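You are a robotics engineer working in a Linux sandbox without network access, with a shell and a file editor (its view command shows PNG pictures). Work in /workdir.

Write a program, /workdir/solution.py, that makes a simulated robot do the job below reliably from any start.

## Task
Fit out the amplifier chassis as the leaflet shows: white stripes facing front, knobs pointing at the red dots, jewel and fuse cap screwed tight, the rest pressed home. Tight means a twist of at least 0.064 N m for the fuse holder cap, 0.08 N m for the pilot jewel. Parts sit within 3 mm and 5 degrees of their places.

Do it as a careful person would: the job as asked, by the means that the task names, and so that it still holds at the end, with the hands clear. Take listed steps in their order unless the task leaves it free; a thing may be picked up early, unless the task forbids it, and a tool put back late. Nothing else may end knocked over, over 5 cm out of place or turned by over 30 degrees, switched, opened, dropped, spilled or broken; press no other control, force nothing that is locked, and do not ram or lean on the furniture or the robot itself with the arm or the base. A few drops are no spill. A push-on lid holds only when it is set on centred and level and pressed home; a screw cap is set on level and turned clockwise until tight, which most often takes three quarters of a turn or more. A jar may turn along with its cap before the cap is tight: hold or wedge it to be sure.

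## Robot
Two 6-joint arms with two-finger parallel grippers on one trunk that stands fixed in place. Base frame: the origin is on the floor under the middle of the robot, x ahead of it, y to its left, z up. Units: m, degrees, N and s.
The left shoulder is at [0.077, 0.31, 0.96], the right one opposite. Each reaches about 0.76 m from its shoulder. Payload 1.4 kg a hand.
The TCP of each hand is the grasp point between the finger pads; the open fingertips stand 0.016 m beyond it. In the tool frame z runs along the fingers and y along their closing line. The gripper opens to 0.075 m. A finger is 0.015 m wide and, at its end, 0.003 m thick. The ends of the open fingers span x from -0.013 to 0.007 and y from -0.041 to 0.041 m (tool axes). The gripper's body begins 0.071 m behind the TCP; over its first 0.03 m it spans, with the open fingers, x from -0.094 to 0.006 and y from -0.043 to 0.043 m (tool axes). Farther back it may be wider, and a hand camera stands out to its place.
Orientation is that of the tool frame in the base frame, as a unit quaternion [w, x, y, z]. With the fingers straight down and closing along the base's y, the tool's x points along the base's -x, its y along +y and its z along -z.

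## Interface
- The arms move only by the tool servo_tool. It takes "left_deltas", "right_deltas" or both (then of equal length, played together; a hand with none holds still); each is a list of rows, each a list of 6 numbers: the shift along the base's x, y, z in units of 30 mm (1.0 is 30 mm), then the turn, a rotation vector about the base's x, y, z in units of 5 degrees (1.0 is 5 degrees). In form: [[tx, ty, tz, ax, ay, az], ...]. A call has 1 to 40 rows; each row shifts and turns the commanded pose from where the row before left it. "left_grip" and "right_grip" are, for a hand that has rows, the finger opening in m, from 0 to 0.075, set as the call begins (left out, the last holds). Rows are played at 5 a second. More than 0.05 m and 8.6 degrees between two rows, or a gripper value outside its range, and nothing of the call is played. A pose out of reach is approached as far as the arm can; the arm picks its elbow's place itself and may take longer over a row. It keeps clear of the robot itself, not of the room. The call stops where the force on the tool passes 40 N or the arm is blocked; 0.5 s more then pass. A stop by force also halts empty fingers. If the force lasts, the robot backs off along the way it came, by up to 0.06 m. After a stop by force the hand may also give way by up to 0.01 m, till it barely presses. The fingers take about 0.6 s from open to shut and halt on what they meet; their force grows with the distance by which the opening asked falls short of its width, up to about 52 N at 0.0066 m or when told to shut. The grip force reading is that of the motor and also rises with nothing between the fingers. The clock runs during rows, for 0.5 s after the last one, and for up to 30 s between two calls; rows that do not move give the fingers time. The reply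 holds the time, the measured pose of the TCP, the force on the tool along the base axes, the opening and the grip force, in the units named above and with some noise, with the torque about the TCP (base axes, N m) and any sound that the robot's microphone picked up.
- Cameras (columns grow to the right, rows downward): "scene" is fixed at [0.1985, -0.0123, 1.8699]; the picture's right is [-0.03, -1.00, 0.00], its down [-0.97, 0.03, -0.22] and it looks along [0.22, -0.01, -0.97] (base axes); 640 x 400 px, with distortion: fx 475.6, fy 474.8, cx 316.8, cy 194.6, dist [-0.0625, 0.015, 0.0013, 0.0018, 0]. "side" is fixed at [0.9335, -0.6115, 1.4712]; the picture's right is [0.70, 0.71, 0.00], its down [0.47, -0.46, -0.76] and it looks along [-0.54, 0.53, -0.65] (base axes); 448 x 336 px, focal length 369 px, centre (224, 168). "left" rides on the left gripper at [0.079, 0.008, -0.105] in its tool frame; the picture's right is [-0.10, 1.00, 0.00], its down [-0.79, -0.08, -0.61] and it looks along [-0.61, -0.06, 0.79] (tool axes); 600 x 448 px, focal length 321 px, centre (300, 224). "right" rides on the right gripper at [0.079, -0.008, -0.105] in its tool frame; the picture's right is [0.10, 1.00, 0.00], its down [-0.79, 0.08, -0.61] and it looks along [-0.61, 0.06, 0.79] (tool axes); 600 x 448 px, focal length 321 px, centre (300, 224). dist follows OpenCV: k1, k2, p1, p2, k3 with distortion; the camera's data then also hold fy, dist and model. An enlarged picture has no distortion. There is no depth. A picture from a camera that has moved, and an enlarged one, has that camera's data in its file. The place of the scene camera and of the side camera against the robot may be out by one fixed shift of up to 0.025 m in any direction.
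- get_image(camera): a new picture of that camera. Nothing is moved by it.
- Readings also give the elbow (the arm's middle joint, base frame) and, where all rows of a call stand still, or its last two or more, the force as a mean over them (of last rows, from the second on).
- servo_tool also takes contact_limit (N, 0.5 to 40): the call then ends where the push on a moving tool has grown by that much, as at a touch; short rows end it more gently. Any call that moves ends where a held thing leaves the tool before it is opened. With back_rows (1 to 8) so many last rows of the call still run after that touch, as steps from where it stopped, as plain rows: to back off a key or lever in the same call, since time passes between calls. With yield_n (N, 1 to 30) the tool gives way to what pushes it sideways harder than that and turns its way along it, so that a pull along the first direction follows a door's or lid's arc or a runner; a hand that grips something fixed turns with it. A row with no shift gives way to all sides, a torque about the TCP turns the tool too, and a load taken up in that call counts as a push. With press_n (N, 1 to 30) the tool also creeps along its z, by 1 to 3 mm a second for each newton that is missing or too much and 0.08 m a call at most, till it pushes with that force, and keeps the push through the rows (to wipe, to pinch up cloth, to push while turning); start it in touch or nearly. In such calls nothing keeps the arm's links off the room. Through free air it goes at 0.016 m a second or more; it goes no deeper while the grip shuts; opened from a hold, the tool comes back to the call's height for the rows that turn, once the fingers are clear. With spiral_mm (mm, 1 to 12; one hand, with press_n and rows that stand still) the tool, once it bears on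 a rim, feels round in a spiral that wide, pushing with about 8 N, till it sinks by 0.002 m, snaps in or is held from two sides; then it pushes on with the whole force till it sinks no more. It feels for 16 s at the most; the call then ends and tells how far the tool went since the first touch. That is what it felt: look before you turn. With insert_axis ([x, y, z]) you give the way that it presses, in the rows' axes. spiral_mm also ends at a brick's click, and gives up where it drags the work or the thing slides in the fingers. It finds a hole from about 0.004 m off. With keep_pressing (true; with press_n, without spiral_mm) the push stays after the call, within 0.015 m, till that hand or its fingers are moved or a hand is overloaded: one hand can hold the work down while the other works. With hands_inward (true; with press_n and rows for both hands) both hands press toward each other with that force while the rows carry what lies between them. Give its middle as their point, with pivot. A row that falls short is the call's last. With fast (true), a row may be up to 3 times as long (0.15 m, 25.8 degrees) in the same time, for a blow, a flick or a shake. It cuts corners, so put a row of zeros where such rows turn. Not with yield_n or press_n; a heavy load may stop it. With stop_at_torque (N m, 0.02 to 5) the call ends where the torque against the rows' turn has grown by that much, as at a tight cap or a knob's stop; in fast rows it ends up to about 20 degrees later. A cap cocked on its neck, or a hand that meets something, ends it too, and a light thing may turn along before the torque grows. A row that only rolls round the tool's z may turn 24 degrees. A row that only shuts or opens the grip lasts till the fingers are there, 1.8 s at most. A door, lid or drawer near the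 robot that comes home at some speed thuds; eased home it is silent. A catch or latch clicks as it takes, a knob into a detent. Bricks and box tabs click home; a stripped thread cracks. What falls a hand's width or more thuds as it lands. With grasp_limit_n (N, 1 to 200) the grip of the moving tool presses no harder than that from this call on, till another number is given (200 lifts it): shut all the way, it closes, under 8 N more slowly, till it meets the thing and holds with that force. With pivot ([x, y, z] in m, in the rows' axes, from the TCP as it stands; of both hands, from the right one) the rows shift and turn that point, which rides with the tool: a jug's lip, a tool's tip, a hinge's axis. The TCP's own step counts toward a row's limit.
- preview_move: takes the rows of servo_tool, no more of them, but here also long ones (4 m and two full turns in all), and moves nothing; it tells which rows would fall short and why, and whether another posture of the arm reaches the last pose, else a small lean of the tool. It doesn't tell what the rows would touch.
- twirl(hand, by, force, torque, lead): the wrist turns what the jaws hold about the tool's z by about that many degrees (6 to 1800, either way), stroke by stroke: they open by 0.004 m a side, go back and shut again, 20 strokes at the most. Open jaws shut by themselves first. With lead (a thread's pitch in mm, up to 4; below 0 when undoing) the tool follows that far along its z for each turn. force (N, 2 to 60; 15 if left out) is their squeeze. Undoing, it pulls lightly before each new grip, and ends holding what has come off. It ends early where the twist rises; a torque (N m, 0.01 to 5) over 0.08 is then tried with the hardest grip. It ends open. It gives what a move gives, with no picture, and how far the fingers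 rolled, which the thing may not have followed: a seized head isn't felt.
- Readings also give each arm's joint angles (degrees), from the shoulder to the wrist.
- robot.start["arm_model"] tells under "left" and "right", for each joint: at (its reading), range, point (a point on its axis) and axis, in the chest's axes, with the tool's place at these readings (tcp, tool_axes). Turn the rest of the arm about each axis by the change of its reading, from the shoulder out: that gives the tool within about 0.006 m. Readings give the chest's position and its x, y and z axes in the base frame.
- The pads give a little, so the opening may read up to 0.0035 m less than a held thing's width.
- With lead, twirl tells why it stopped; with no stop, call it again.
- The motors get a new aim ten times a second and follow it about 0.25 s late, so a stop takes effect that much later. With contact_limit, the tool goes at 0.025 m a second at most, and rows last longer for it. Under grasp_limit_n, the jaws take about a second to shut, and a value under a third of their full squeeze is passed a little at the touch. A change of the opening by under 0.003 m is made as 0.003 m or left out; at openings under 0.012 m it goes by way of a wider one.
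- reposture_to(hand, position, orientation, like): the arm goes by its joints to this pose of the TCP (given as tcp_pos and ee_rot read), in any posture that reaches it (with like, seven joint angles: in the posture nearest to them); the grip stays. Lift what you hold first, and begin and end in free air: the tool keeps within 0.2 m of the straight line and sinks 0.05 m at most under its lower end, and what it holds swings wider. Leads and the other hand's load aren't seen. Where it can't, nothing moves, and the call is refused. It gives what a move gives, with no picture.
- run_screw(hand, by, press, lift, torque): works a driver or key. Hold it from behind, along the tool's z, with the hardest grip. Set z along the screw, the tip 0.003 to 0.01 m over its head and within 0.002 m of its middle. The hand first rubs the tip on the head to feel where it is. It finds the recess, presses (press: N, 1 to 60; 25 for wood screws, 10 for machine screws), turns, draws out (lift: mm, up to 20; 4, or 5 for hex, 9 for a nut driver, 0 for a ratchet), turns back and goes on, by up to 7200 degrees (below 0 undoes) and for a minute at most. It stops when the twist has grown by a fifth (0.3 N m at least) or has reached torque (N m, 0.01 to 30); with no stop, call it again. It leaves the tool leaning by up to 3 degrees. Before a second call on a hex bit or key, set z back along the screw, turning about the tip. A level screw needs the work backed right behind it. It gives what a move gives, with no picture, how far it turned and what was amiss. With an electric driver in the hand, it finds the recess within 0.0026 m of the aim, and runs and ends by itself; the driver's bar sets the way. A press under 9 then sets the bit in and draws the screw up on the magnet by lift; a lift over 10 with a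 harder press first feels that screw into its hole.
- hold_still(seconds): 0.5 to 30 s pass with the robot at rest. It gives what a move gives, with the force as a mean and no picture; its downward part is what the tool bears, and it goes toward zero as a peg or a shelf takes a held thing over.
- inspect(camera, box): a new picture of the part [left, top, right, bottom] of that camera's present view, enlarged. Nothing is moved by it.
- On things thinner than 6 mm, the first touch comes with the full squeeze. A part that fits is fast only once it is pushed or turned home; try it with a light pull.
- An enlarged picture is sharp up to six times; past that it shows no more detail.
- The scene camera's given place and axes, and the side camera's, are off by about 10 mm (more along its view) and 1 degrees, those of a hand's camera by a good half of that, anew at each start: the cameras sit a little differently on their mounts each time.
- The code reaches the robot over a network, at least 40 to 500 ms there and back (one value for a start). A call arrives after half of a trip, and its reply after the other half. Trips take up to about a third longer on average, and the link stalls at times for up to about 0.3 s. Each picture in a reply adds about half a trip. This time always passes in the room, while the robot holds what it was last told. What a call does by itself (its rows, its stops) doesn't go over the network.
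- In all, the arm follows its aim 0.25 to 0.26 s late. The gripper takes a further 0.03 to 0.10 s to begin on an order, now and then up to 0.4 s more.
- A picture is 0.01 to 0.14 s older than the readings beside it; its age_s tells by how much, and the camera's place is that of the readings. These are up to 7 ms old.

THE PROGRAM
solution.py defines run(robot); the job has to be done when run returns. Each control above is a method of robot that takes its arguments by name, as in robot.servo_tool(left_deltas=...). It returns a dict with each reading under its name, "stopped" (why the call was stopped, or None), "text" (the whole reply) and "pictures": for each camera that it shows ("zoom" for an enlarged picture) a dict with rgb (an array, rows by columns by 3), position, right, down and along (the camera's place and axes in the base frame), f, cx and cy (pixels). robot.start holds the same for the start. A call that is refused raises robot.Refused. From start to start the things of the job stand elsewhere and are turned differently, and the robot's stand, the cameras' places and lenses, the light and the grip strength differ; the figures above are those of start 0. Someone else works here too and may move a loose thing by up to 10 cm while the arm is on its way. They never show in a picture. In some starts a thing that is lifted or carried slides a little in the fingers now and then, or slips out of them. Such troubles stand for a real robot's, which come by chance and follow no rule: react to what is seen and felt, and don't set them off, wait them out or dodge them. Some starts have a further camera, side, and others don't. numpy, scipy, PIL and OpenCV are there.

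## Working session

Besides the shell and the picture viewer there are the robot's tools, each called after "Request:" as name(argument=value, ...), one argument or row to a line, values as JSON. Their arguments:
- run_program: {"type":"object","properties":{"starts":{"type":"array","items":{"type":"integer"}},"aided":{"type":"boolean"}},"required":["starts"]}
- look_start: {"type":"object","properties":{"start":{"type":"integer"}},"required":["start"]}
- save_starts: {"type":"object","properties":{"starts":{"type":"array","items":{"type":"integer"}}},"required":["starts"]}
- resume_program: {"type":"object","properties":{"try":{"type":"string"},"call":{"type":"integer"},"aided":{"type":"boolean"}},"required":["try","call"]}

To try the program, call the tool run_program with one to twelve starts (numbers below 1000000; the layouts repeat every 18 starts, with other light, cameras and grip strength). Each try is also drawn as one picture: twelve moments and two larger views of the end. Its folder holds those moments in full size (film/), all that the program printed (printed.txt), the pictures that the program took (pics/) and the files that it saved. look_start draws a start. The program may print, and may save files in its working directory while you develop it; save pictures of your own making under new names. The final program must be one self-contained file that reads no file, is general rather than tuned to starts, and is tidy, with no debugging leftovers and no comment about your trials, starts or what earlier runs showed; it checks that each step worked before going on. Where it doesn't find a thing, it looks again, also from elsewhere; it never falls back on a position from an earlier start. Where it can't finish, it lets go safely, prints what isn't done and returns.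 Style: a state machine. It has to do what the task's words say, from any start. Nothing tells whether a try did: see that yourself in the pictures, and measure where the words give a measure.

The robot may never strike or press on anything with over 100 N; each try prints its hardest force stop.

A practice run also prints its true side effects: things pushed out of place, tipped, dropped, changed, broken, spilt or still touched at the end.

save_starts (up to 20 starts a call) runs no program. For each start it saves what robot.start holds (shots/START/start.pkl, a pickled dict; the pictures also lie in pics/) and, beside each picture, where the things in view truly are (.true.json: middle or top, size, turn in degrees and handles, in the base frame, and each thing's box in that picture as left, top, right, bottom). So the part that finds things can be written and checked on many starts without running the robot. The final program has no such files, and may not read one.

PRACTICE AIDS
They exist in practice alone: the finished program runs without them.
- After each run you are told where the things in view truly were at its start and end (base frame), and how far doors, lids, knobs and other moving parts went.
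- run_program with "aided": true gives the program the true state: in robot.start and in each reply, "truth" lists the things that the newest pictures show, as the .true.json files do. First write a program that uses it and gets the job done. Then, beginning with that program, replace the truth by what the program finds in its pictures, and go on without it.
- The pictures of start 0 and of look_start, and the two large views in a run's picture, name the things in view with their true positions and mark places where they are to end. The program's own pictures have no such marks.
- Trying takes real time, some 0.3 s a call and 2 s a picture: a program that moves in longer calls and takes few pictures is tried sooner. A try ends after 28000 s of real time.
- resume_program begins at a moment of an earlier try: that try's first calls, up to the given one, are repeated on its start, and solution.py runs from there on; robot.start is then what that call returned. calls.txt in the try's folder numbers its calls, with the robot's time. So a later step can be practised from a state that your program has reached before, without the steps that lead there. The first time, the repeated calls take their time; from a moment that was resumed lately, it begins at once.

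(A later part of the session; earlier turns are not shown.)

```bash
cd /workdir; ls; wc -l src/*
```

```text
dev
pics
runs
shots
solution.py
src
start0
   118 src/00_head.py
   131 src/10_kin.py
   198 src/20_view.py
   105 src/30_room.py
   158 src/40_parts.py
   257 src/45_sight.py
   304 src/50_robot.py
   176 src/55_bench.py
   131 src/58_hold.py
   195 src/60_plan.py
   409 src/70_job.py
  2182 total
```

```bash
cd /workdir; cat src/70_job.py
```

```text
# ---------------------------------------------------------------------------------------------
# The job
# ---------------------------------------------------------------------------------------------

TOLERANCE = 2.5 * DEG
SCREW_GRIP, SCREW_TORQUE = 24, .12
PATIENCE = 80


class Job:
    """The state machine: each state is a method that does one step, checks it and returns the next state."""

    def __init__(self, robot):
        self.robot, self.lettering, self.bench = robot, Lettering(), Bench()
        self.scene, self.arms = FixedCamera(robot, "scene"), [Arm(robot, side) for side in SIDES]
        self.grasps = {kind: Grasps.of(kind) for kind in COUNTS}
        self.calibrated = False
        self.plan = None  # how the next part is to be held, where it is to go, and whether that is its socket
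        self.hold = None  # set while fingers are at a part
        self.taken_from = None
        self.unseen = None  # places that are yet to be searched for a lost part
        self.stripe_seen = False

    @property
    def socket(self):
        """The socket that is next in the leaflet."""
        return next((socket for socket in self.bench.sockets if not socket.done), None)

    def run(self):
        state, socket, steps = self.calibrate, None, 0
        while self.socket and steps < PATIENCE:
            steps, socket = steps + 1 if self.socket is socket else 0, self.socket
            trace(f"== {state.__name__} {socket.kind.name} #{self.robot.n} t={self.robot.t:.0f}")  #DEV
            try:
                state = state()
            except (Trouble, self.robot.Refused) as trouble:  #DEV
                trace(f"!! {type(trouble).__name__} {trouble} #{self.robot.n}")  #DEV
                state, steps = self.recover, steps + 3  #DEV
            except (Trouble, self.robot.Refused):
                state, steps = self.recover, steps + 3
        self.finish()

    # Moving and looking

    def other(self, arm):
        return self.arms[1 - self.arms.index(arm)]

    def obstacles(self, arm):
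        return self.bench.solids() + self.other(arm).solids()

    def park(self, arm):
        if not arm.parked:
            arm.move(arm.rest, self.obstacles(arm))

    def reach(self, arm, tool, opening):
        """Brings the fingers to a little way before a pose."""
        self.park(self.other(arm))
        arm.move(arm.model.motor_angles(tool @ shift(z=-STANDOFF)), self.obstacles(arm), opening=opening)

    def vantage(self, arms, points, toward, distances=(.2, .36)):
        """Takes one of these arms to where its camera sees the points, if possible from the direction `toward`."""
        target, solids, options = points.mean(0), self.bench.solids(), []
        for arm in arms:
            q, eyes = arm.outlooks(target, distances, self.obstacles(arm), count=12000)
            costs = length(unit(eyes - target) - toward) ** 2 + .08 * np.abs(q - arm.q).max(1)
            balls = self.other(arm).balls(self.other(arm).q)
            for index in np.argsort(costs)[:60]:
                options.append((costs[index] + 1.5 * hidden(points, eyes[index], solids, balls).mean(), arm, q[index]))
        for _, arm, q in sorted(options, key=lambda option: option[0])[:20:4]:
            route = arm.route(q, self.obstacles(arm))
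            if route:
                arm.follow(route)
                return arm
        raise Trouble("no place to look from")

    def take_bearings(self, arm):
        """Corrects an arm's model by the lettering, as far as its camera sees that."""
        view = arm.camera.shoot(self.lettering.points)
        before = arm.tool  #DEV
        arm.sight(view, found := self.lettering.refine(view, (.005, .02), False))
        trace(f"  bearings {arm.side} {found and found[2]}", (gap(before, arm.tool) / np.repeat([MM, DEG], 3)).round(1))  #DEV

    def picture(self, camera, view):
        balls = [carry_balls(arm.tool, finger_balls(arm.width)) if arm.camera is camera else arm.balls(arm.q) for arm in self.arms]
        return Picture(view, camera.white, np.vstack(balls))

    def close_up(self, camera, kind, pose):
        return self.picture(camera, camera.shoot(np.vstack([solid.corners(.012) for solid in kind.solids(pose)])))

    def study(self, part, camera):
        """Fits a loose part anew with one more close picture; tells where that one alone has it, if anywhere."""
        kind, picture = part.kind, self.close_up(camera, part.kind, part.pose)
        part.pictures = part.pictures[-1:] + [picture]
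        match = self.bench.refit(part, part.pictures)
        record("refit", kind, part.pose, match, part.pictures)  #DEV
        seen = fit(kind, match.pose, np.diag([1.5 * MM] * 3 + [1.5 * DEG] * 3), [picture], self.bench.solids(part), rounds=3)
        record("seen", kind, match.pose, seen, [picture])  #DEV
        if plausible(seen):
            part.pose = match.pose
            return seen.pose
        if seen.share > .4:
            self.bench.ghosts.append((kind, part.pose))
            part.moved(None)
        return part.pose

    def study_held(self, observer):
        """Corrects the hold by what the cameras of both hands show of the part."""
        hold, kind, solids = self.hold, self.hold.part.kind, self.bench.solids()
        pictures = [self.close_up(arm.camera, kind, hold.pose) for arm in (hold.arm, observer)]
        spread = np.diag([3 * MM, .6 * MM, 3 * MM, 1.5 * DEG, 5 * DEG, 1.5 * DEG]) @ np.kron(np.eye(2), hold.arm.tool[:3, :3].T)
        guesses = [hold.pose] + [kind.flipped(hold.pose)] * (kind is SHIELD)
        match = max((fit(kind, guess, spread, pictures, solids, colour=30, rounds=5) for guess in guesses), key=lambda found: found.score)
        record("held", kind, hold.pose, match, pictures, spread=spread, tool=hold.arm.tool, solids=solids)  #DEV
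        if plausible(match):
            hold.tool = invert(match.pose) @ hold.arm.tool

    def release(self):
        self.hold.let_go(self.bench.solids(self.hold.part))
        self.hold = None

    def grip_in_socket(self, angle, force=200):
        """Takes hold of the part in the socket to turn it by an angle; tells how much of that one stroke does."""
        part = self.socket.part
        hold, stroke = plan_stroke(self.arms, self.grasps[part.kind], part, angle, self.bench)
        trace(f"  stroke {stroke / DEG:.0f} of {angle / DEG:.0f} {hold.arm.side} slant {np.degrees(np.arccos(-hold.tool[2, 2])):.0f}", (hold.tool[:3, 3] / MM).round())  #DEV
        self.reach(hold.arm, part.pose @ hold.tool, hold.opening(part.pose, self.bench.solids(part)))
        self.hold = hold
        hold.close_in(part.pose, force)
        return stroke

    def calibrate_arm(self, arm):
        """Looks at the lettering from postures that differ as much as they can."""
        middle, visited = np.array([-.03, 0, 0]), []
        while len(arm.model.sightings) < 9:
            if len(visited) > 15:
                raise Trouble("a hand's camera does not find the chassis")
            count = len(arm.model.sightings)
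            solids = [LEAFLET.moved(shift(x=-.02)), Solid.box((-300, -700, -58), (250, 700, 65 if count else 90))]
            q, eyes = arm.outlooks(middle, (.18, .36) if count else (.27, .36), solids, (12 * DEG, 24 * DEG) if count else (5 * DEG, 12 * DEG))
            steepness = unit(eyes - middle)[:, 2]
            apart = np.array([length((q - other) * (1, 1, 1, 1, 1, .6)) for other in visited or [arm.rest]])
            if count:
                merits = np.minimum(apart.min(0), .05 + .3 * count) - .25 * apart[-1] - (steepness < .35)
            else:
                merits = np.minimum(apart.min(0), .4) + 2 * steepness - .2 * np.abs(q[:, 4:]).sum(1)
            visited.append(q[np.argmax(merits)])
            arm.move(visited[-1], solids)
            before = arm.tool  #DEV
            if count:
                view = arm.camera.shoot(self.lettering.points)
                arm.sight(view, self.lettering.refine(view, (.015, .05)))
            else:
                view = arm.camera.take(arm.camera.whole.centre, 1.05)
                arm.sight(view, self.lettering.locate(view, .3, np.arange(-8, 9, 4) * DEG, [.92, 1, 1.08], (.03, .1)))
            trace(f"  cal {arm.side} {len(arm.model.sightings)}", (visited[-1] / DEG).round(), (gap(before, arm.tool) / np.repeat([MM, DEG], 3)).round(1))  #DEV
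        arm.move(arm.rest, solids)

    # The states

    def calibrate(self):
        """Ties the scene camera and both arms to the chassis."""
        for arm in self.arms:
            arm.follow([arm.rest])
        if not self.scene.register(self.lettering):
            raise Trouble("the scene camera does not find the chassis")
        base = self.scene.robot_base()
        for arm in self.arms:
            arm.model = ArmModel(base @ arm.origin, arm.model.nominal_mount)
            self.calibrate_arm(arm)
            base[:3, 3] += (arm.model.base - arm.model.nominal_base)[:3, 3]
        self.calibrated = True
        return self.survey

    def survey(self):
        """Sees from above where the loose parts are now."""
        for arm in sorted(self.arms, key=lambda arm: not arm.route(arm.rest, self.obstacles(arm))):
            self.park(arm)
        picture = self.picture(self.scene, self.scene.map(TRAY, (-.3, -.62), (.16, .62), 1000))
        self.bench.find_trays(picture)
        self.bench.update(picture)
        self.bench.find_clutter(picture)
        return self.inspect if self.socket.part else self.choose

    def choose(self):
        """Plans how to bring a part to the socket."""
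        kind = self.socket.kind
        for part in self.bench.loose(kind):
            if part.pose is not None and not part.pictures:
                self.study(part, self.scene)
        parts = [part for part in self.bench.loose(kind) if part.pose is not None]
        if not parts:
            return self.look_around
        self.unseen = None
        self.plan = plan_carry(self.arms, self.grasps[kind], parts, self.socket, self.bench)
        return self.pick if self.plan else self.drag

    def look_around(self):
        """Seeks a lost part with a hand's camera, first in the places that the scene camera does not see."""
        if self.unseen is None or not len(self.unseen):
            first, self.unseen, self.bench.ghosts = self.unseen is None, self.bench.places(), []
            view = self.scene.outline()
            blind = hidden(self.unseen, view.eye, self.bench.solids()) | ~view.shows(self.scene.raw_pixels(self.unseen), 8)
            self.unseen = self.unseen[blind] if first and blind.any() else self.unseen
        near = length(self.unseen[:, None] - self.unseen) < .09
        near = near[np.argmax(near.sum(1))]
        points, self.unseen = self.unseen[near], self.unseen[~near]
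        for arm in self.arms:
            self.park(arm)
        arm = self.vantage(self.arms, points, UP, (.25, .42))
        picture = self.picture(arm.camera, arm.camera.take(arm.camera.whole.centre, 1.05))
        view = picture.view
        self.unseen = self.unseen[~view.shows(view.project(self.unseen), 40) | (length(self.unseen - view.eye) > .45)
                                  | hidden(self.unseen, view.eye, self.bench.solids(), picture.balls)]
        for part in self.bench.loose(self.socket.kind):
            match = self.bench.search(part, picture)
            record("search", part.kind, None, match, [picture])  #DEV
            if match:
                part.moved(match.pose)
                self.study(part, arm.camera)
        return self.choose

    def drag(self):
        """Pulls a part that the fingers can't get round out into the open, if a closer look shows no other way."""
        kind = self.socket.kind
        part = next(part for part in self.bench.loose(kind) if part.pose is not None)
        if len(part.pictures) < 2:
            self.study(part, self.vantage(self.arms, kind.middle(part.pose)[None] + UP * 1.2 * kind.radius, UP).camera)
            return self.choose
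        plan = plan_drag(self.arms, self.grasps[kind], part, self.bench)
        part.moved(part.pose)
        if not plan:
            raise Trouble("no way to get at the part")
        arm, tool, pull = plan
        self.reach(arm, tool, 0)
        try:
            slack = arm.approach(tool, tool[:3, 2], (.036, .023, .011, 0))
            arm.settle(tool)
            arm.glide(shift(*pull) @ tool, .03, slack)
        finally:
            part.moved(None)
            arm.glide(arm.tool @ shift(z=-STANDOFF))
        return self.survey

    def pick(self):
        """Takes the part up, if a look from the hand shows it to be where the plan has it."""
        hold, _, direct = self.plan
        arm, part, planned = hold.arm, hold.part, hold.part.pose
        opening = hold.opening(planned, self.bench.solids(part))
        self.reach(arm, planned @ hold.tool, opening)
        pose = self.study(part, arm.camera)
        if pose is None:
            return self.survey
        change = gap(planned @ hold.tool, part.pose @ hold.tool)
        if length(change[:3]) > 5 * MM or length(change[3:]) > 7 * DEG:
            return self.choose
        self.hold, self.taken_from = hold, part.pose
        part.moved(part.pose)
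        hold.close_in(pose)
        part.moved(None)
        part.failures = []
        arm.glide(shift(z=LIFT) @ arm.tool)
        if not hold.gripping:
            raise Trouble("the part stayed behind")
        return self.seat if direct else self.put_down

    def put_down(self):
        """Sets the part down, to take it anew."""
        hold, target = self.hold, self.plan[1]
        hold.arm.move(hold.angles(shift(z=LIFT) @ target), self.obstacles(hold.arm), hold.load)
        hold.part.moved(target)
        hold.arm.approach(target @ hold.tool, -UP, (.02, .011, .004, 0, -.002))
        self.release()
        return self.survey

    def seat(self):
        """Puts the part into its socket, under the eye of the other hand."""
        hold, socket, seat = self.hold, self.socket, self.plan[1]
        arm, hover = hold.arm, shift(z=socket.rim - socket.free + HOVER)
        arm.move(hold.angles(hover @ seat), self.obstacles(arm), hold.load)
        side = unit(arm.tool[:3, 1] * (1, 1, 0))
        side *= np.sign(side @ (self.other(arm).model.base - seat)[:3, 3])
        points = carry(hold.pose, [(0, 0, z) for z in np.linspace(0, socket.kind.length, 6)])
        observer = self.vantage([self.other(arm)], points, unit(side + .45 * UP), (.22, .42))
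        for each in (arm, observer):
            self.take_bearings(each)
        self.study_held(observer)
        halfway = (socket.rim + socket.free) / 2
        for offset in MM * np.array([(0, 0), (0, 2), (0, -2), (3, 0), (-3, 0)]):
            seat = plan_release(hold, socket, self.bench.solids())
            if seat is None:
                raise Trouble("the part can't go in as it is held")
            arm.move(hold.angles(hover @ seat), self.obstacles(arm), hold.load)
            hold.feel(shift(z=socket.rim - socket.free) @ seat, offset)
            trace("  felt", (hold.pose[:3, 3] - seat[:3, 3] * (1, 1, 0)).round(4) / MM)  #DEV
            if hold.pose[2, 3] < max(socket.rim - 2.5 * MM, halfway):
                hold.sink(seat)
            self.study_held(observer)
            if hold.pose[2, 3] < halfway and length((hold.pose - seat)[:2, 3]) < 2.5 * MM:
                socket.part = hold.part
                hold.part.moved(socket.pose(socket.home + MM) @ turn(2, heading(hold.pose)))
                self.release()
                return self.inspect if socket.kind in STRIPES else self.screw if socket.kind in THREADED else self.fasten
            arm.glide(shift(z=socket.rim + HOVER - hold.pose[2, 3]) @ arm.tool, .04)
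        raise Trouble("the part does not go in")

    def inspect(self):
        """Looks from the front how the part sits in its socket."""
        socket, part, kind = self.socket, self.socket.part, self.socket.kind
        points = carry(socket.pose(socket.home), [(-kind.radius - MM, 0, z) for z in np.linspace(.012, min(kind.length, .035), 3)])
        arm = self.vantage(self.arms, points, unit(np.array([-1, 0, 2 if kind is KNOB else .7])))
        self.take_bearings(arm)
        picture, solids = self.close_up(arm.camera, kind, part.pose), self.bench.solids(part)
        spread = np.diag([.4 * MM, .4 * MM, 2 * MM, DEG, DEG, 8 * DEG if kind is KNOB else 0])
        match = fit(kind, part.pose, spread, [picture], solids)
        record("seated", kind, part.pose, match, [picture], solids=solids)  #DEV
        if not plausible(match) and part.failures:
            socket.part, socket.fast = None, False
            part.moved(None)
            return self.survey
        angle = heading(match.pose) if kind is KNOB else 0
        if kind in STRIPES:
            stripe = stripe_turn(kind, match.pose, picture, solids)
            self.stripe_seen = stripe is not None
            angle = wrap(heading(match.pose) + stripe) if self.stripe_seen else 140 * DEG
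        trace(f"  angle {angle / DEG:.1f}")  #DEV
        part.pose = socket.pose((match.pose[2, 3] + socket.home) / 2) @ turn(2, angle)
        socket.fast &= match.pose[2, 3] < socket.home + 1.5 * MM
        if socket.fast and abs(angle) < TOLERANCE:
            return self.tick_off
        return self.screw if kind in THREADED else self.fasten

    def fasten(self):
        """Turns the part to face the right way and, once it does, presses it home."""
        socket, part = self.socket, self.socket.part
        keyed = socket.kind in STRIPES or socket.kind is KNOB
        angle = -heading(part.pose) if keyed else 0
        stroke = self.grip_in_socket(angle)
        if stroke:
            self.hold.twist(part.pose, stroke)
            part.pose = part.pose @ turn(2, stroke)
        if not socket.fast and abs(angle - stroke) < 5 * DEG and (self.stripe_seen or socket.kind not in STRIPES):
            socket.fast = self.hold.press() or self.hold.stays_put()
            if not socket.fast:
                part.failures.append(self.hold.arm.tool)
        self.release()
        return self.tick_off if socket.fast and not keyed else self.inspect

    def screw(self):
        """Turns the part clockwise, stroke by stroke, till it stands the twist."""
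        socket, pose = self.socket, self.socket.part.pose
        stroke = self.grip_in_socket(-1000 * DEG, SCREW_GRIP)
        hold = self.hold
        for count in range(int(1300 * DEG / -stroke) + 1):
            if count:
                hold.arm.grip(hold.opening(pose, self.bench.solids(hold.part)))
                hold.swing(pose, stroke, 0)
                hold.arm.grip(0, SCREW_GRIP)
            if not hold.gripping:
                raise Trouble("the fingers missed the part")
            try:
                hold.swing(pose, 0, stroke, 2, stop_at_torque=SCREW_TORQUE)
                trace(f"    stroke {count} M", hold.arm.reply[hold.arm.side + "_wrist_torque"], (hold.pose[:3, 3] - pose[:3, 3]).round(4) / MM)  #DEV
            except Stopped as stop:
                trace(f"    stroke {count} stopped at {wrap(heading(hold.pose) - heading(pose)) / DEG:.0f}", stop, hold.arm.reply[hold.arm.side + "_wrist_torque"])  #DEV
                socket.fast = "torque" in str(stop)
                break
        self.release()
        return self.inspect

    def tick_off(self):
        self.socket.done, self.bench.ghosts = True, []
        return self.survey

    def recover(self):
        """Gets the hands clear after a step has gone wrong; a part that is still held is put down."""
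        hold = self.hold
        if not self.calibrated:
            return self.calibrate
        if hold and hold.part.pose is None and hold.gripping:
            hold.arm.glide(shift(z=.02) @ hold.arm.tool)
            self.park(self.other(hold.arm))
            target = plan_release(hold, None, self.bench.solids())
            self.plan = hold, self.taken_from if target is None else target, False
            return self.put_down
        if hold:
            self.release()
        for arm in self.arms:
            if not arm.route(arm.rest, self.obstacles(arm)):
                arm.glide(shift(z=.03) @ arm.tool)
        return self.survey

    def finish(self):
        """Leaves the hands empty and clear, and tells what is not done."""
        state = self.recover
        for _ in range(6):
            try:
                state = state()
                if state not in (self.recover, self.put_down):
                    for arm in self.arms:
                        self.park(arm)
                    break
            except (Trouble, self.robot.Refused):
                state = self.recover
        undone = [socket.kind.name for socket in self.bench.sockets if not socket.done]
        print("Not done: " + ", ".join(undone) if undone else "The chassis is fitted out.")


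def run(robot):
    Job(robot).run()
```

```bash
cd /workdir; cat src/58_hold.py; cat src/40_parts.py
```

```text
# ---------------------------------------------------------------------------------------------
# Handling a part
# ---------------------------------------------------------------------------------------------

STANDOFF = .05
LIFT = .035
HOVER = .021


@dataclass
class Hold:
    """An arm and the pose of its tool in the frame of a part, which is that wide between the fingers."""
    arm: Arm
    part: Part
    tool: np.ndarray
    width: float
    slack: np.ndarray = 0.0

    @property
    def pose(self):
        """Where the part is while the arm holds it so."""
        return self.arm.tool @ invert(self.tool)

    @property
    def load(self):
        return carry_balls(invert(self.tool), self.part.kind.balls)

    @property
    def gripping(self):
        return self.arm.opening == 0 and -4 * MM < self.arm.width - self.width < 3 * MM

    def angles(self, poses):
        """The motor angles that hold the part at these poses."""
        return self.arm.model.motor_angles(poses @ self.tool)

    def opening(self, pose, solids):
        """The opening that leaves the fingers as much room from the part at a pose as from what is round it."""
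        margins = np.array([12, 10, 8, 6, 4.5, 3]) * MM
        room = clearance(carry_balls(pose @ self.tool, finger_balls(self.width + margins)), solids)
        return min(self.width + margins[np.argmax(np.minimum(room, margins / 2))], .075)

    def close_in(self, pose, force=200):
        """Brings the open fingers round the part at a pose and shuts them."""
        tool = pose @ self.tool
        self.part.failures.append(tool)
        self.arm.approach(tool, tool[:3, 2], (.036, .023, .011, 0))
        if self.arm.settle(tool) < 4 * MM:
            self.arm.grip(0, force)
        trace(f"  grip {self.arm.width / MM:.1f} of {self.width / MM:.1f} off", (gap(tool, self.arm.tool) / np.repeat([MM, DEG], 3)).round(1))  #DEV
        if not self.gripping:
            raise Trouble("the fingers missed the part")
        self.part.failures.pop()

    def let_go(self, solids):
        self.arm.grip(max(self.opening(self.pose, solids), self.arm.opening))
        self.arm.glide(self.arm.tool @ shift(z=-STANDOFF), .09)

    def bear(self, poses, forces, **options):
        """Leads the part through poses while it bears with these forces on whatever it meets."""
        rows = zip(self.angles(poses), np.broadcast_to(forces, (len(poses), 3)), poses[:, :3, 3])
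        aims = [q + self.slack + self.arm.give(q, force, point) for q, force, point in rows]
        self.arm.play(self.arm.steps_through(aims), **options)

    def axes(self, pose):
        """Level directions at a pose: away from the arm's base, and across that."""
        out = unit((pose - self.arm.model.base)[:3, 3] * (1, 1, 0))
        return out, np.cross(UP, out)

    def feel(self, rim, offset):
        """Rubs the part lightly to and fro on the rim of its socket, so that it drops in."""
        out, across = self.axes(rim)
        start = shift(*out * (offset[0] - 3 * MM) + across * offset[1]) @ rim
        self.slack = self.arm.approach(start @ self.tool, -UP, (.013, .007, .0035))
        sweep, zigzag = np.r_[0, 0, np.linspace(0, 6, 17)], np.r_[0, 0, [7, 7, -7, -7] * 4, 0]
        places = MM * (np.outer(sweep, out) + np.outer(zigzag, across))
        self.bear(shift(*places.T) @ start, np.outer(np.r_[0, .5, np.ones(17)], -UP))
        places = MM * (np.outer([2, -2, 2, -2, 0, 0], across) - np.outer([.5, 1, 1.5, 2, 2.5, 2.5], UP))
        self.bear(frame(rim[:3, :3], self.pose[:3, 3] + places), -UP)

    def sink(self, seat):
        """Wriggles the part down toward its seat, bearing harder where it sticks."""
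        across = self.axes(seat)[1]
        for force in (1.5, 4, 8):
            last = np.inf
            while MM < (height := self.pose[2, 3] - seat[2, 3]) < last - .5 * MM:
                last, step = height, np.clip(height / 6, MM, 3 * MM)
                places = (self.pose[:3, 3] + seat[:3, 3] + UP * height) / 2 - np.outer([1, 2, 3], UP * step)
                self.bear(frame(seat[:3, :3], places), np.outer([.4, -.4, 0], across) - UP * force)
                trace(f"    sink {force} N", (self.pose[:3, 3] - seat[:3, 3] * (1, 1, 0)).round(4) / MM)  #DEV

    def swing(self, pose, start, end, force=0.0, **options):
        """Turns the hand about the axis of the part at a pose, from one angle to another, bearing down on it."""
        turns = np.linspace(start, end, int(abs(end - start) / (8 * DEG)) + 2)[1:]
        self.bear(pose @ turn(2, turns), -UP * force, **options)

    def twist(self, pose, angle):
        """Turns the part from its pose by just that angle."""
        start, end = 0, angle
        for _ in range(3):
            self.swing(pose, start, end, 1)
            start, end = end, end + wrap(heading(pose) + angle - heading(self.pose))
            trace(f"    twist left {(end - start) / DEG:.1f}")  #DEV
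            if abs(end - start) < .8 * DEG:
                return

    def press(self):
        """Pushes the part down, harder each time; tells whether it snapped in."""
        q, foot, snaps = self.arm.q, self.pose[:3, 3], self.arm.snaps
        for force in (16, 21, 26, 31, 36, 41):
            try:
                self.arm.shove(q, force, foot)
            except Stopped as stop:  #DEV
                trace("    stopped", stop)  #DEV
                break  #DEV
            except Stopped:
                break
            trace(f"    pressed z {self.pose[2, 3] / MM:.1f}")  #DEV
            if self.arm.snaps > snaps:
                break
        return self.arm.snaps > snaps

    def stays_put(self):
        """Whether the part stands a light pull; it is set back down in any case."""
        pose, self.slack = self.pose, 0.0
        self.bear(np.array([pose] * 3), UP * 4)
        rise = self.pose[2, 3] - pose[2, 3]
        self.bear(np.array([pose] * 3), -UP * 2)
        trace(f"    pull rise {rise / MM:.1f}")  #DEV
        return rise < 3 * MM and self.gripping


# ---------------------------------------------------------------------------------------------
# The parts: what they look like. A part's frame has its origin in the middle of its foot and z
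# along its axis; its stripe faces -x, and a knob points along x.
# ---------------------------------------------------------------------------------------------

# Colours against that of the top plate, as logarithms: brightness, red over green and green over
# blue, each with its spread; last, the share of the pixels that show the surroundings instead.
MATERIALS = {
    "table": ((-.27, .15, .25), (.11, .04, .05), 0),
    "shaded table": ((-.55, .19, .32), (.22, .05, .06), 0),
    "tray": ((-.35, -.16, -.16), (.11, .04, .035), .1),
    "shaded tray": ((-.6, -.18, -.16), (.2, .04, .04), 0),
    "plate": ((-.1, 0, .01), (.18, .025, .03), 0),
    "black": ((-1.45, -.02, -.02), (.35, .1, .1), .1),
    "brown": ((-.9, .46, .28), (.35, .11, .13), .1),
    "blue": ((-.9, -.45, -.56), (.3, .14, .15), .1),
    "red": ((-.95, 1.2, -.07), (.3, .35, .07), .1),
    "wine": ((-1.15, .72, -.04), (.35, .2, .07), .1),
    "white": ((-.03, 0, -.04), (.2, .035, .04), .1),
    "silver": ((-.1, -.01, -.04), (.3, .06, .08), .3),
    "chrome": ((-.7, .06, .05), (.5, .1, .14), .4),
    "anode": ((-.95, .03, .02), (.35, .05, .06), .15),
    "glass": ((-1, .08, .12), (.35, .1, .14), .4),
}
GROUND = {"table": .3, "shaded table": .2, "tray": .2, "shaded tray": .15}
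NAMES = list(MATERIALS)
CIRCLE = np.exp(2j * np.pi * np.arange(32) / 32)


def polygon(half, step=3.0):
    """Points round a polygon, as complex numbers, from the corners of its left half."""
    corners = [complex(x, y) for x, y in half] + [complex(x, -y) for x, y in reversed(half)]
    return np.concatenate([np.linspace(a, b, int(np.ceil(abs(b - a) / step)), endpoint=False)
                           for a, b in zip(corners, corners[1:] + corners[:1])])


def loft(*rows, section=CIRCLE, step=3.0):
    """Faces and edges of a body; each row (height, radius, material) in millimetres ends one band.

    A face is its middle, its normal times its area, and its material. An edge is its middle, its
    span, the normals on its two sides, whether it always shows, and its material.
    """
    rings, materials, seams = [(rows[0][0], 0)], [], []
    for z, radius, material in [*rows, (rows[-1][0], 0, rows[-1][2])]:
        count = int(np.ceil(np.hypot(z - rings[-1][0], radius - rings[-1][1]) / step))
        rings += list(np.linspace(rings[-1], (z, radius), count + 1)[1:])
        materials += [NAMES.index(material.rstrip("|"))] * count
        seams += [material] * count
    heights, radii = np.array(rings).T[..., None]
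    here = MM * np.stack(np.broadcast_arrays(radii * section.real, radii * section.imag, heights), -1)
    beside = np.roll(here, -1, 1)
    areas = np.cross(beside[1:] - here[:-1], here[1:] - beside[:-1]) / 2
    normals = unit(areas)
    materials = np.broadcast_to(np.array(materials)[:, None, None], areas.shape[:2] + (1,))
    faces = np.concatenate([(here[1:] + here[:-1] + beside[1:] + beside[:-1]) / 4, areas, materials], -1)
    edges = []
    seams = (np.array(seams[1:]) != np.array(seams[:-1]))[:, None, None]
    for start, end, one, other, seam, material in [
            (here[:-1], here[1:], normals, np.roll(normals, 1, 1), False, materials),
            (here[1:-1], beside[1:-1], normals[1:], normals[:-1], seams, materials[1:])]:
        sharp = seam | ((one * other).sum(-1, keepdims=True) < .8)
        edges.append(np.concatenate([(start + end) / 2, end - start, one, other, sharp, material], -1).reshape(-1, 14))
    edges = np.vstack(edges)
    return faces.reshape(-1, 7), edges[edges[:, 13] != NAMES.index("anode")]


def disc(z, radius):
    """A thin mica disc in a tube: only its rim shows."""
    return np.zeros((0, 7)), loft((z, radius, "white"), (z + .1, 0, "white"), step=99)[1]


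class Kind:
    """A kind of part, in millimetres.

    `bodies` are what it looks like, `bulk` and `opaque` cylinders (foot, top, radius) that it fills and
    that can't be seen through, `mark` its most telling material and where that is, and `holds` the
    heights at which it can be gripped, with its width there.
    """

    def __init__(self, name, bodies, bulk, opaque, mark, holds):
        self.name, self.mark, self.holds = name, mark, MM * np.array(holds)
        self.faces, self.edges = (np.vstack(arrays) for arrays in zip(*bodies))
        self.length, self.radius = MM * bulk[-1][1], MM * max(radius for *_, radius in bulk)
        self.bulk, self.opaque = ([Solid.cylinder(np.eye(4), MM * radius, MM * foot, MM * top) for foot, top, radius in rows]
                                  for rows in (bulk, opaque))
        self.profile = MM * np.array([(z, radius) for foot, top, radius in bulk
                                      for z in np.linspace(foot, top, 2 + int(top - foot) // 4)])

    def solids(self, pose):
        return [solid.moved(pose) for solid in self.bulk]

    @property
    def balls(self):
        """Balls that fill the part."""
        heights = np.linspace(.6 * self.radius, self.length - .6 * self.radius, 1 + int(self.length / self.radius))
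        return np.array([(0, 0, z, 1.15 * self.radius) for z in heights])

    def middle(self, pose):
        return carry(pose, (0, 0, self.length / 2))

    def flipped(self, pose):
        return pose @ shift(z=self.length) @ turn(1, np.pi)


RECTIFIER = Kind("rectifier tube", [
    loft((0, 4.2, "black"), (11, 4.2, "black"), (11, 15.8, "brown"), (33, 15.8, "brown"), (33, 14.3, "brown"),
         (47, 18.4, "glass"), (93, 18.4, "glass"), (102.5, 15, "chrome"), (107.5, 8, "chrome"), (109, 0, "chrome")),
    loft((46, 8, "anode"), (88, 8, "anode")), disc(45, 15.5), disc(89.3, 15.5),
], [(0, 11, 4.2), (11, 43, 16), (43, 99, 18.5), (99, 109, 13)], [(11, 33, 15.8), (46, 88, 7), (93, 102, 15)], ("brown", 22),
    [(22, 31.6), (58, 36.8), (70, 36.8), (83, 36.8)])
POWER = Kind("power tube", [
    loft((0, 4.2, "black"), (11, 4.2, "black"), (11, 15.8, "black"), (33, 15.8, "black"), (33, 14.2, "black"),
         (73.5, 14.2, "glass"), (83.5, 11.5, "chrome"), (88, 6, "chrome"), (89, 0, "chrome")),
    loft((46, 6.5, "anode"), (69, 6.5, "anode")), disc(45, 12), disc(69.7, 12),
], [(0, 11, 4.2), (11, 33, 16), (33, 80, 14.3), (80, 89, 10)], [(11, 33, 15.8), (46, 69, 6), (73.5, 83, 12)], ("black", 22),
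    [(23, 31.6), (48, 28.4), (57, 28.4), (66, 28.4)])
PREAMP = Kind("preamp tube", [
    loft((7, 8.5, "glass"), (9, 10.3, "glass"), (45, 10.3, "glass"), (51, 8, "chrome"), (54.3, 1.5, "chrome"),
         (57, 1.2, "glass")),
    loft((19.5, 4.8, "anode"), (37.5, 4.8, "anode")), disc(18.7, 8.5), disc(38.3, 8.5),
], [(0, 7, 4), (7, 50, 10.4), (50, 57, 4)], [(19.5, 37.5, 4.5), (45, 51, 8.5)], ("anode", 28.5),
    [(20, 20.6), (29, 20.6), (38, 20.6)])
SHIELD = Kind("tube shield", [
    loft((.2, 12, "anode"), (0, 13.4, "silver"), (8, 13.4, "silver"), (11, 13.4, "silver|"), (60.5, 13.4, "silver"),
         (62, 13.2, "silver|"), (62, 5, "silver"), (62, 0, "chrome")),
], [(0, 62, 13.5)], [(0, 62, 13.4)], ("silver", 31), [(12, 26.8), (26, 26.8), (40, 26.8), (52, 26.8)])
CAPACITOR = Kind("can capacitor", [
    loft((0, 4.2, "black"), (10, 4.2, "black"), (10, 17.4, "blue"), (77.8, 17.4, "blue"), (80, 15.7, "blue"),
         (80, 13.5, "blue"), (80, 0, "white")),
], [(0, 10, 4.2), (10, 80, 17.5)], [(10, 79, 17.2)], ("blue", 45), [(36, 34.8), (52, 34.8), (68, 34.8)])
BULB = Kind("pilot bulb", [
    loft((0, 4.5, "chrome"), (9, 4.5, "chrome"), (9, 6, "white"), (20, 6, "white"), (24, 4.4, "white"), (26, 1.5, "white")),
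], [(0, 9, 4.5), (9, 26, 6)], [(9, 22, 5.5)], ("white", 18), [(15, 12), (17.5, 12), (20, 12)])
FUSE = Kind("mains fuse", [
    loft((0, 3.1, "chrome"), (6, 3.1, "chrome"), (26.5, 3.1, "glass"), (32, 3.1, "chrome")),
], [(0, 32, 3.1)], [(26, 32, 3)], ("chrome", 29), [(16, 6.2), (23, 6.2), (26.5, 6.2), (29.5, 6.2)])
CAP = Kind("fuse holder cap", [
    loft((0, 9.7, "black"), (18.7, 9.7, "black"), (20, 8.6, "black")),
], [(0, 20, 9.5)], [(0, 19, 9.3)], ("black", 10), [(10, 19), (14, 19)])
JEWEL = Kind("pilot jewel", [
    loft((.2, 9, "black"), (0, 11.8, "chrome"), (12, 11.8, "chrome"), (12, 10.3, "chrome"), (24, 10.3, "red"),
         (29.5, 7.7, "red"), (31.5, 4, "red"), (32, 0, "red")),
], [(0, 12, 12), (12, 32, 10.3)], [(0, 12, 11.8), (12, 26, 9.5)], ("red", 21), [(8, 23.6), (11, 23.6), (20, 20.6)])
KNOB = Kind("pointer knob", [
    loft((0, 10.5, "wine"), (4, 10.5, "wine")),
    loft((5.5, 1, "wine"), (18, 1, "wine"), section=polygon([(16.3, 1), (-1, 5.5), (-16, 4.5)])),
    loft((18.2, 1, "white"), (18.3, 1, "white"), section=polygon([(15.7, .95), (-2.2, .95)])),
], [(0, 4, 10.5), (4, 18, 6)], [(0, 4, 10.5), (4, 18, 4)], ("wine", 11), [(12, 12), (15, 12)])
TRAY_KIND = Kind("tray", [loft((15.9, 1, "tray"), (16, 1, "tray"), section=polygon([(137.5, 92.5), (-137.5, 92.5)], 8), step=.1)],
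                 [(0, 16, 1)], [], ("tray", 16), [])

# The heights between which a part's white stripe runs, and the part's radius there.
STRIPES = {RECTIFIER: (15, 30, 15.8), POWER: (15, 30, 15.8), CAPACITOR: (18, 68, 17.4)}
STRIPE_WIDTH = 4 * MM
THREADED = (CAP, JEWEL)
KINDS = {kind.name: kind for kind in (CAPACITOR, RECTIFIER, POWER, SHIELD, JEWEL, KNOB, PREAMP, CAP, BULB, FUSE)}  #DEV
```

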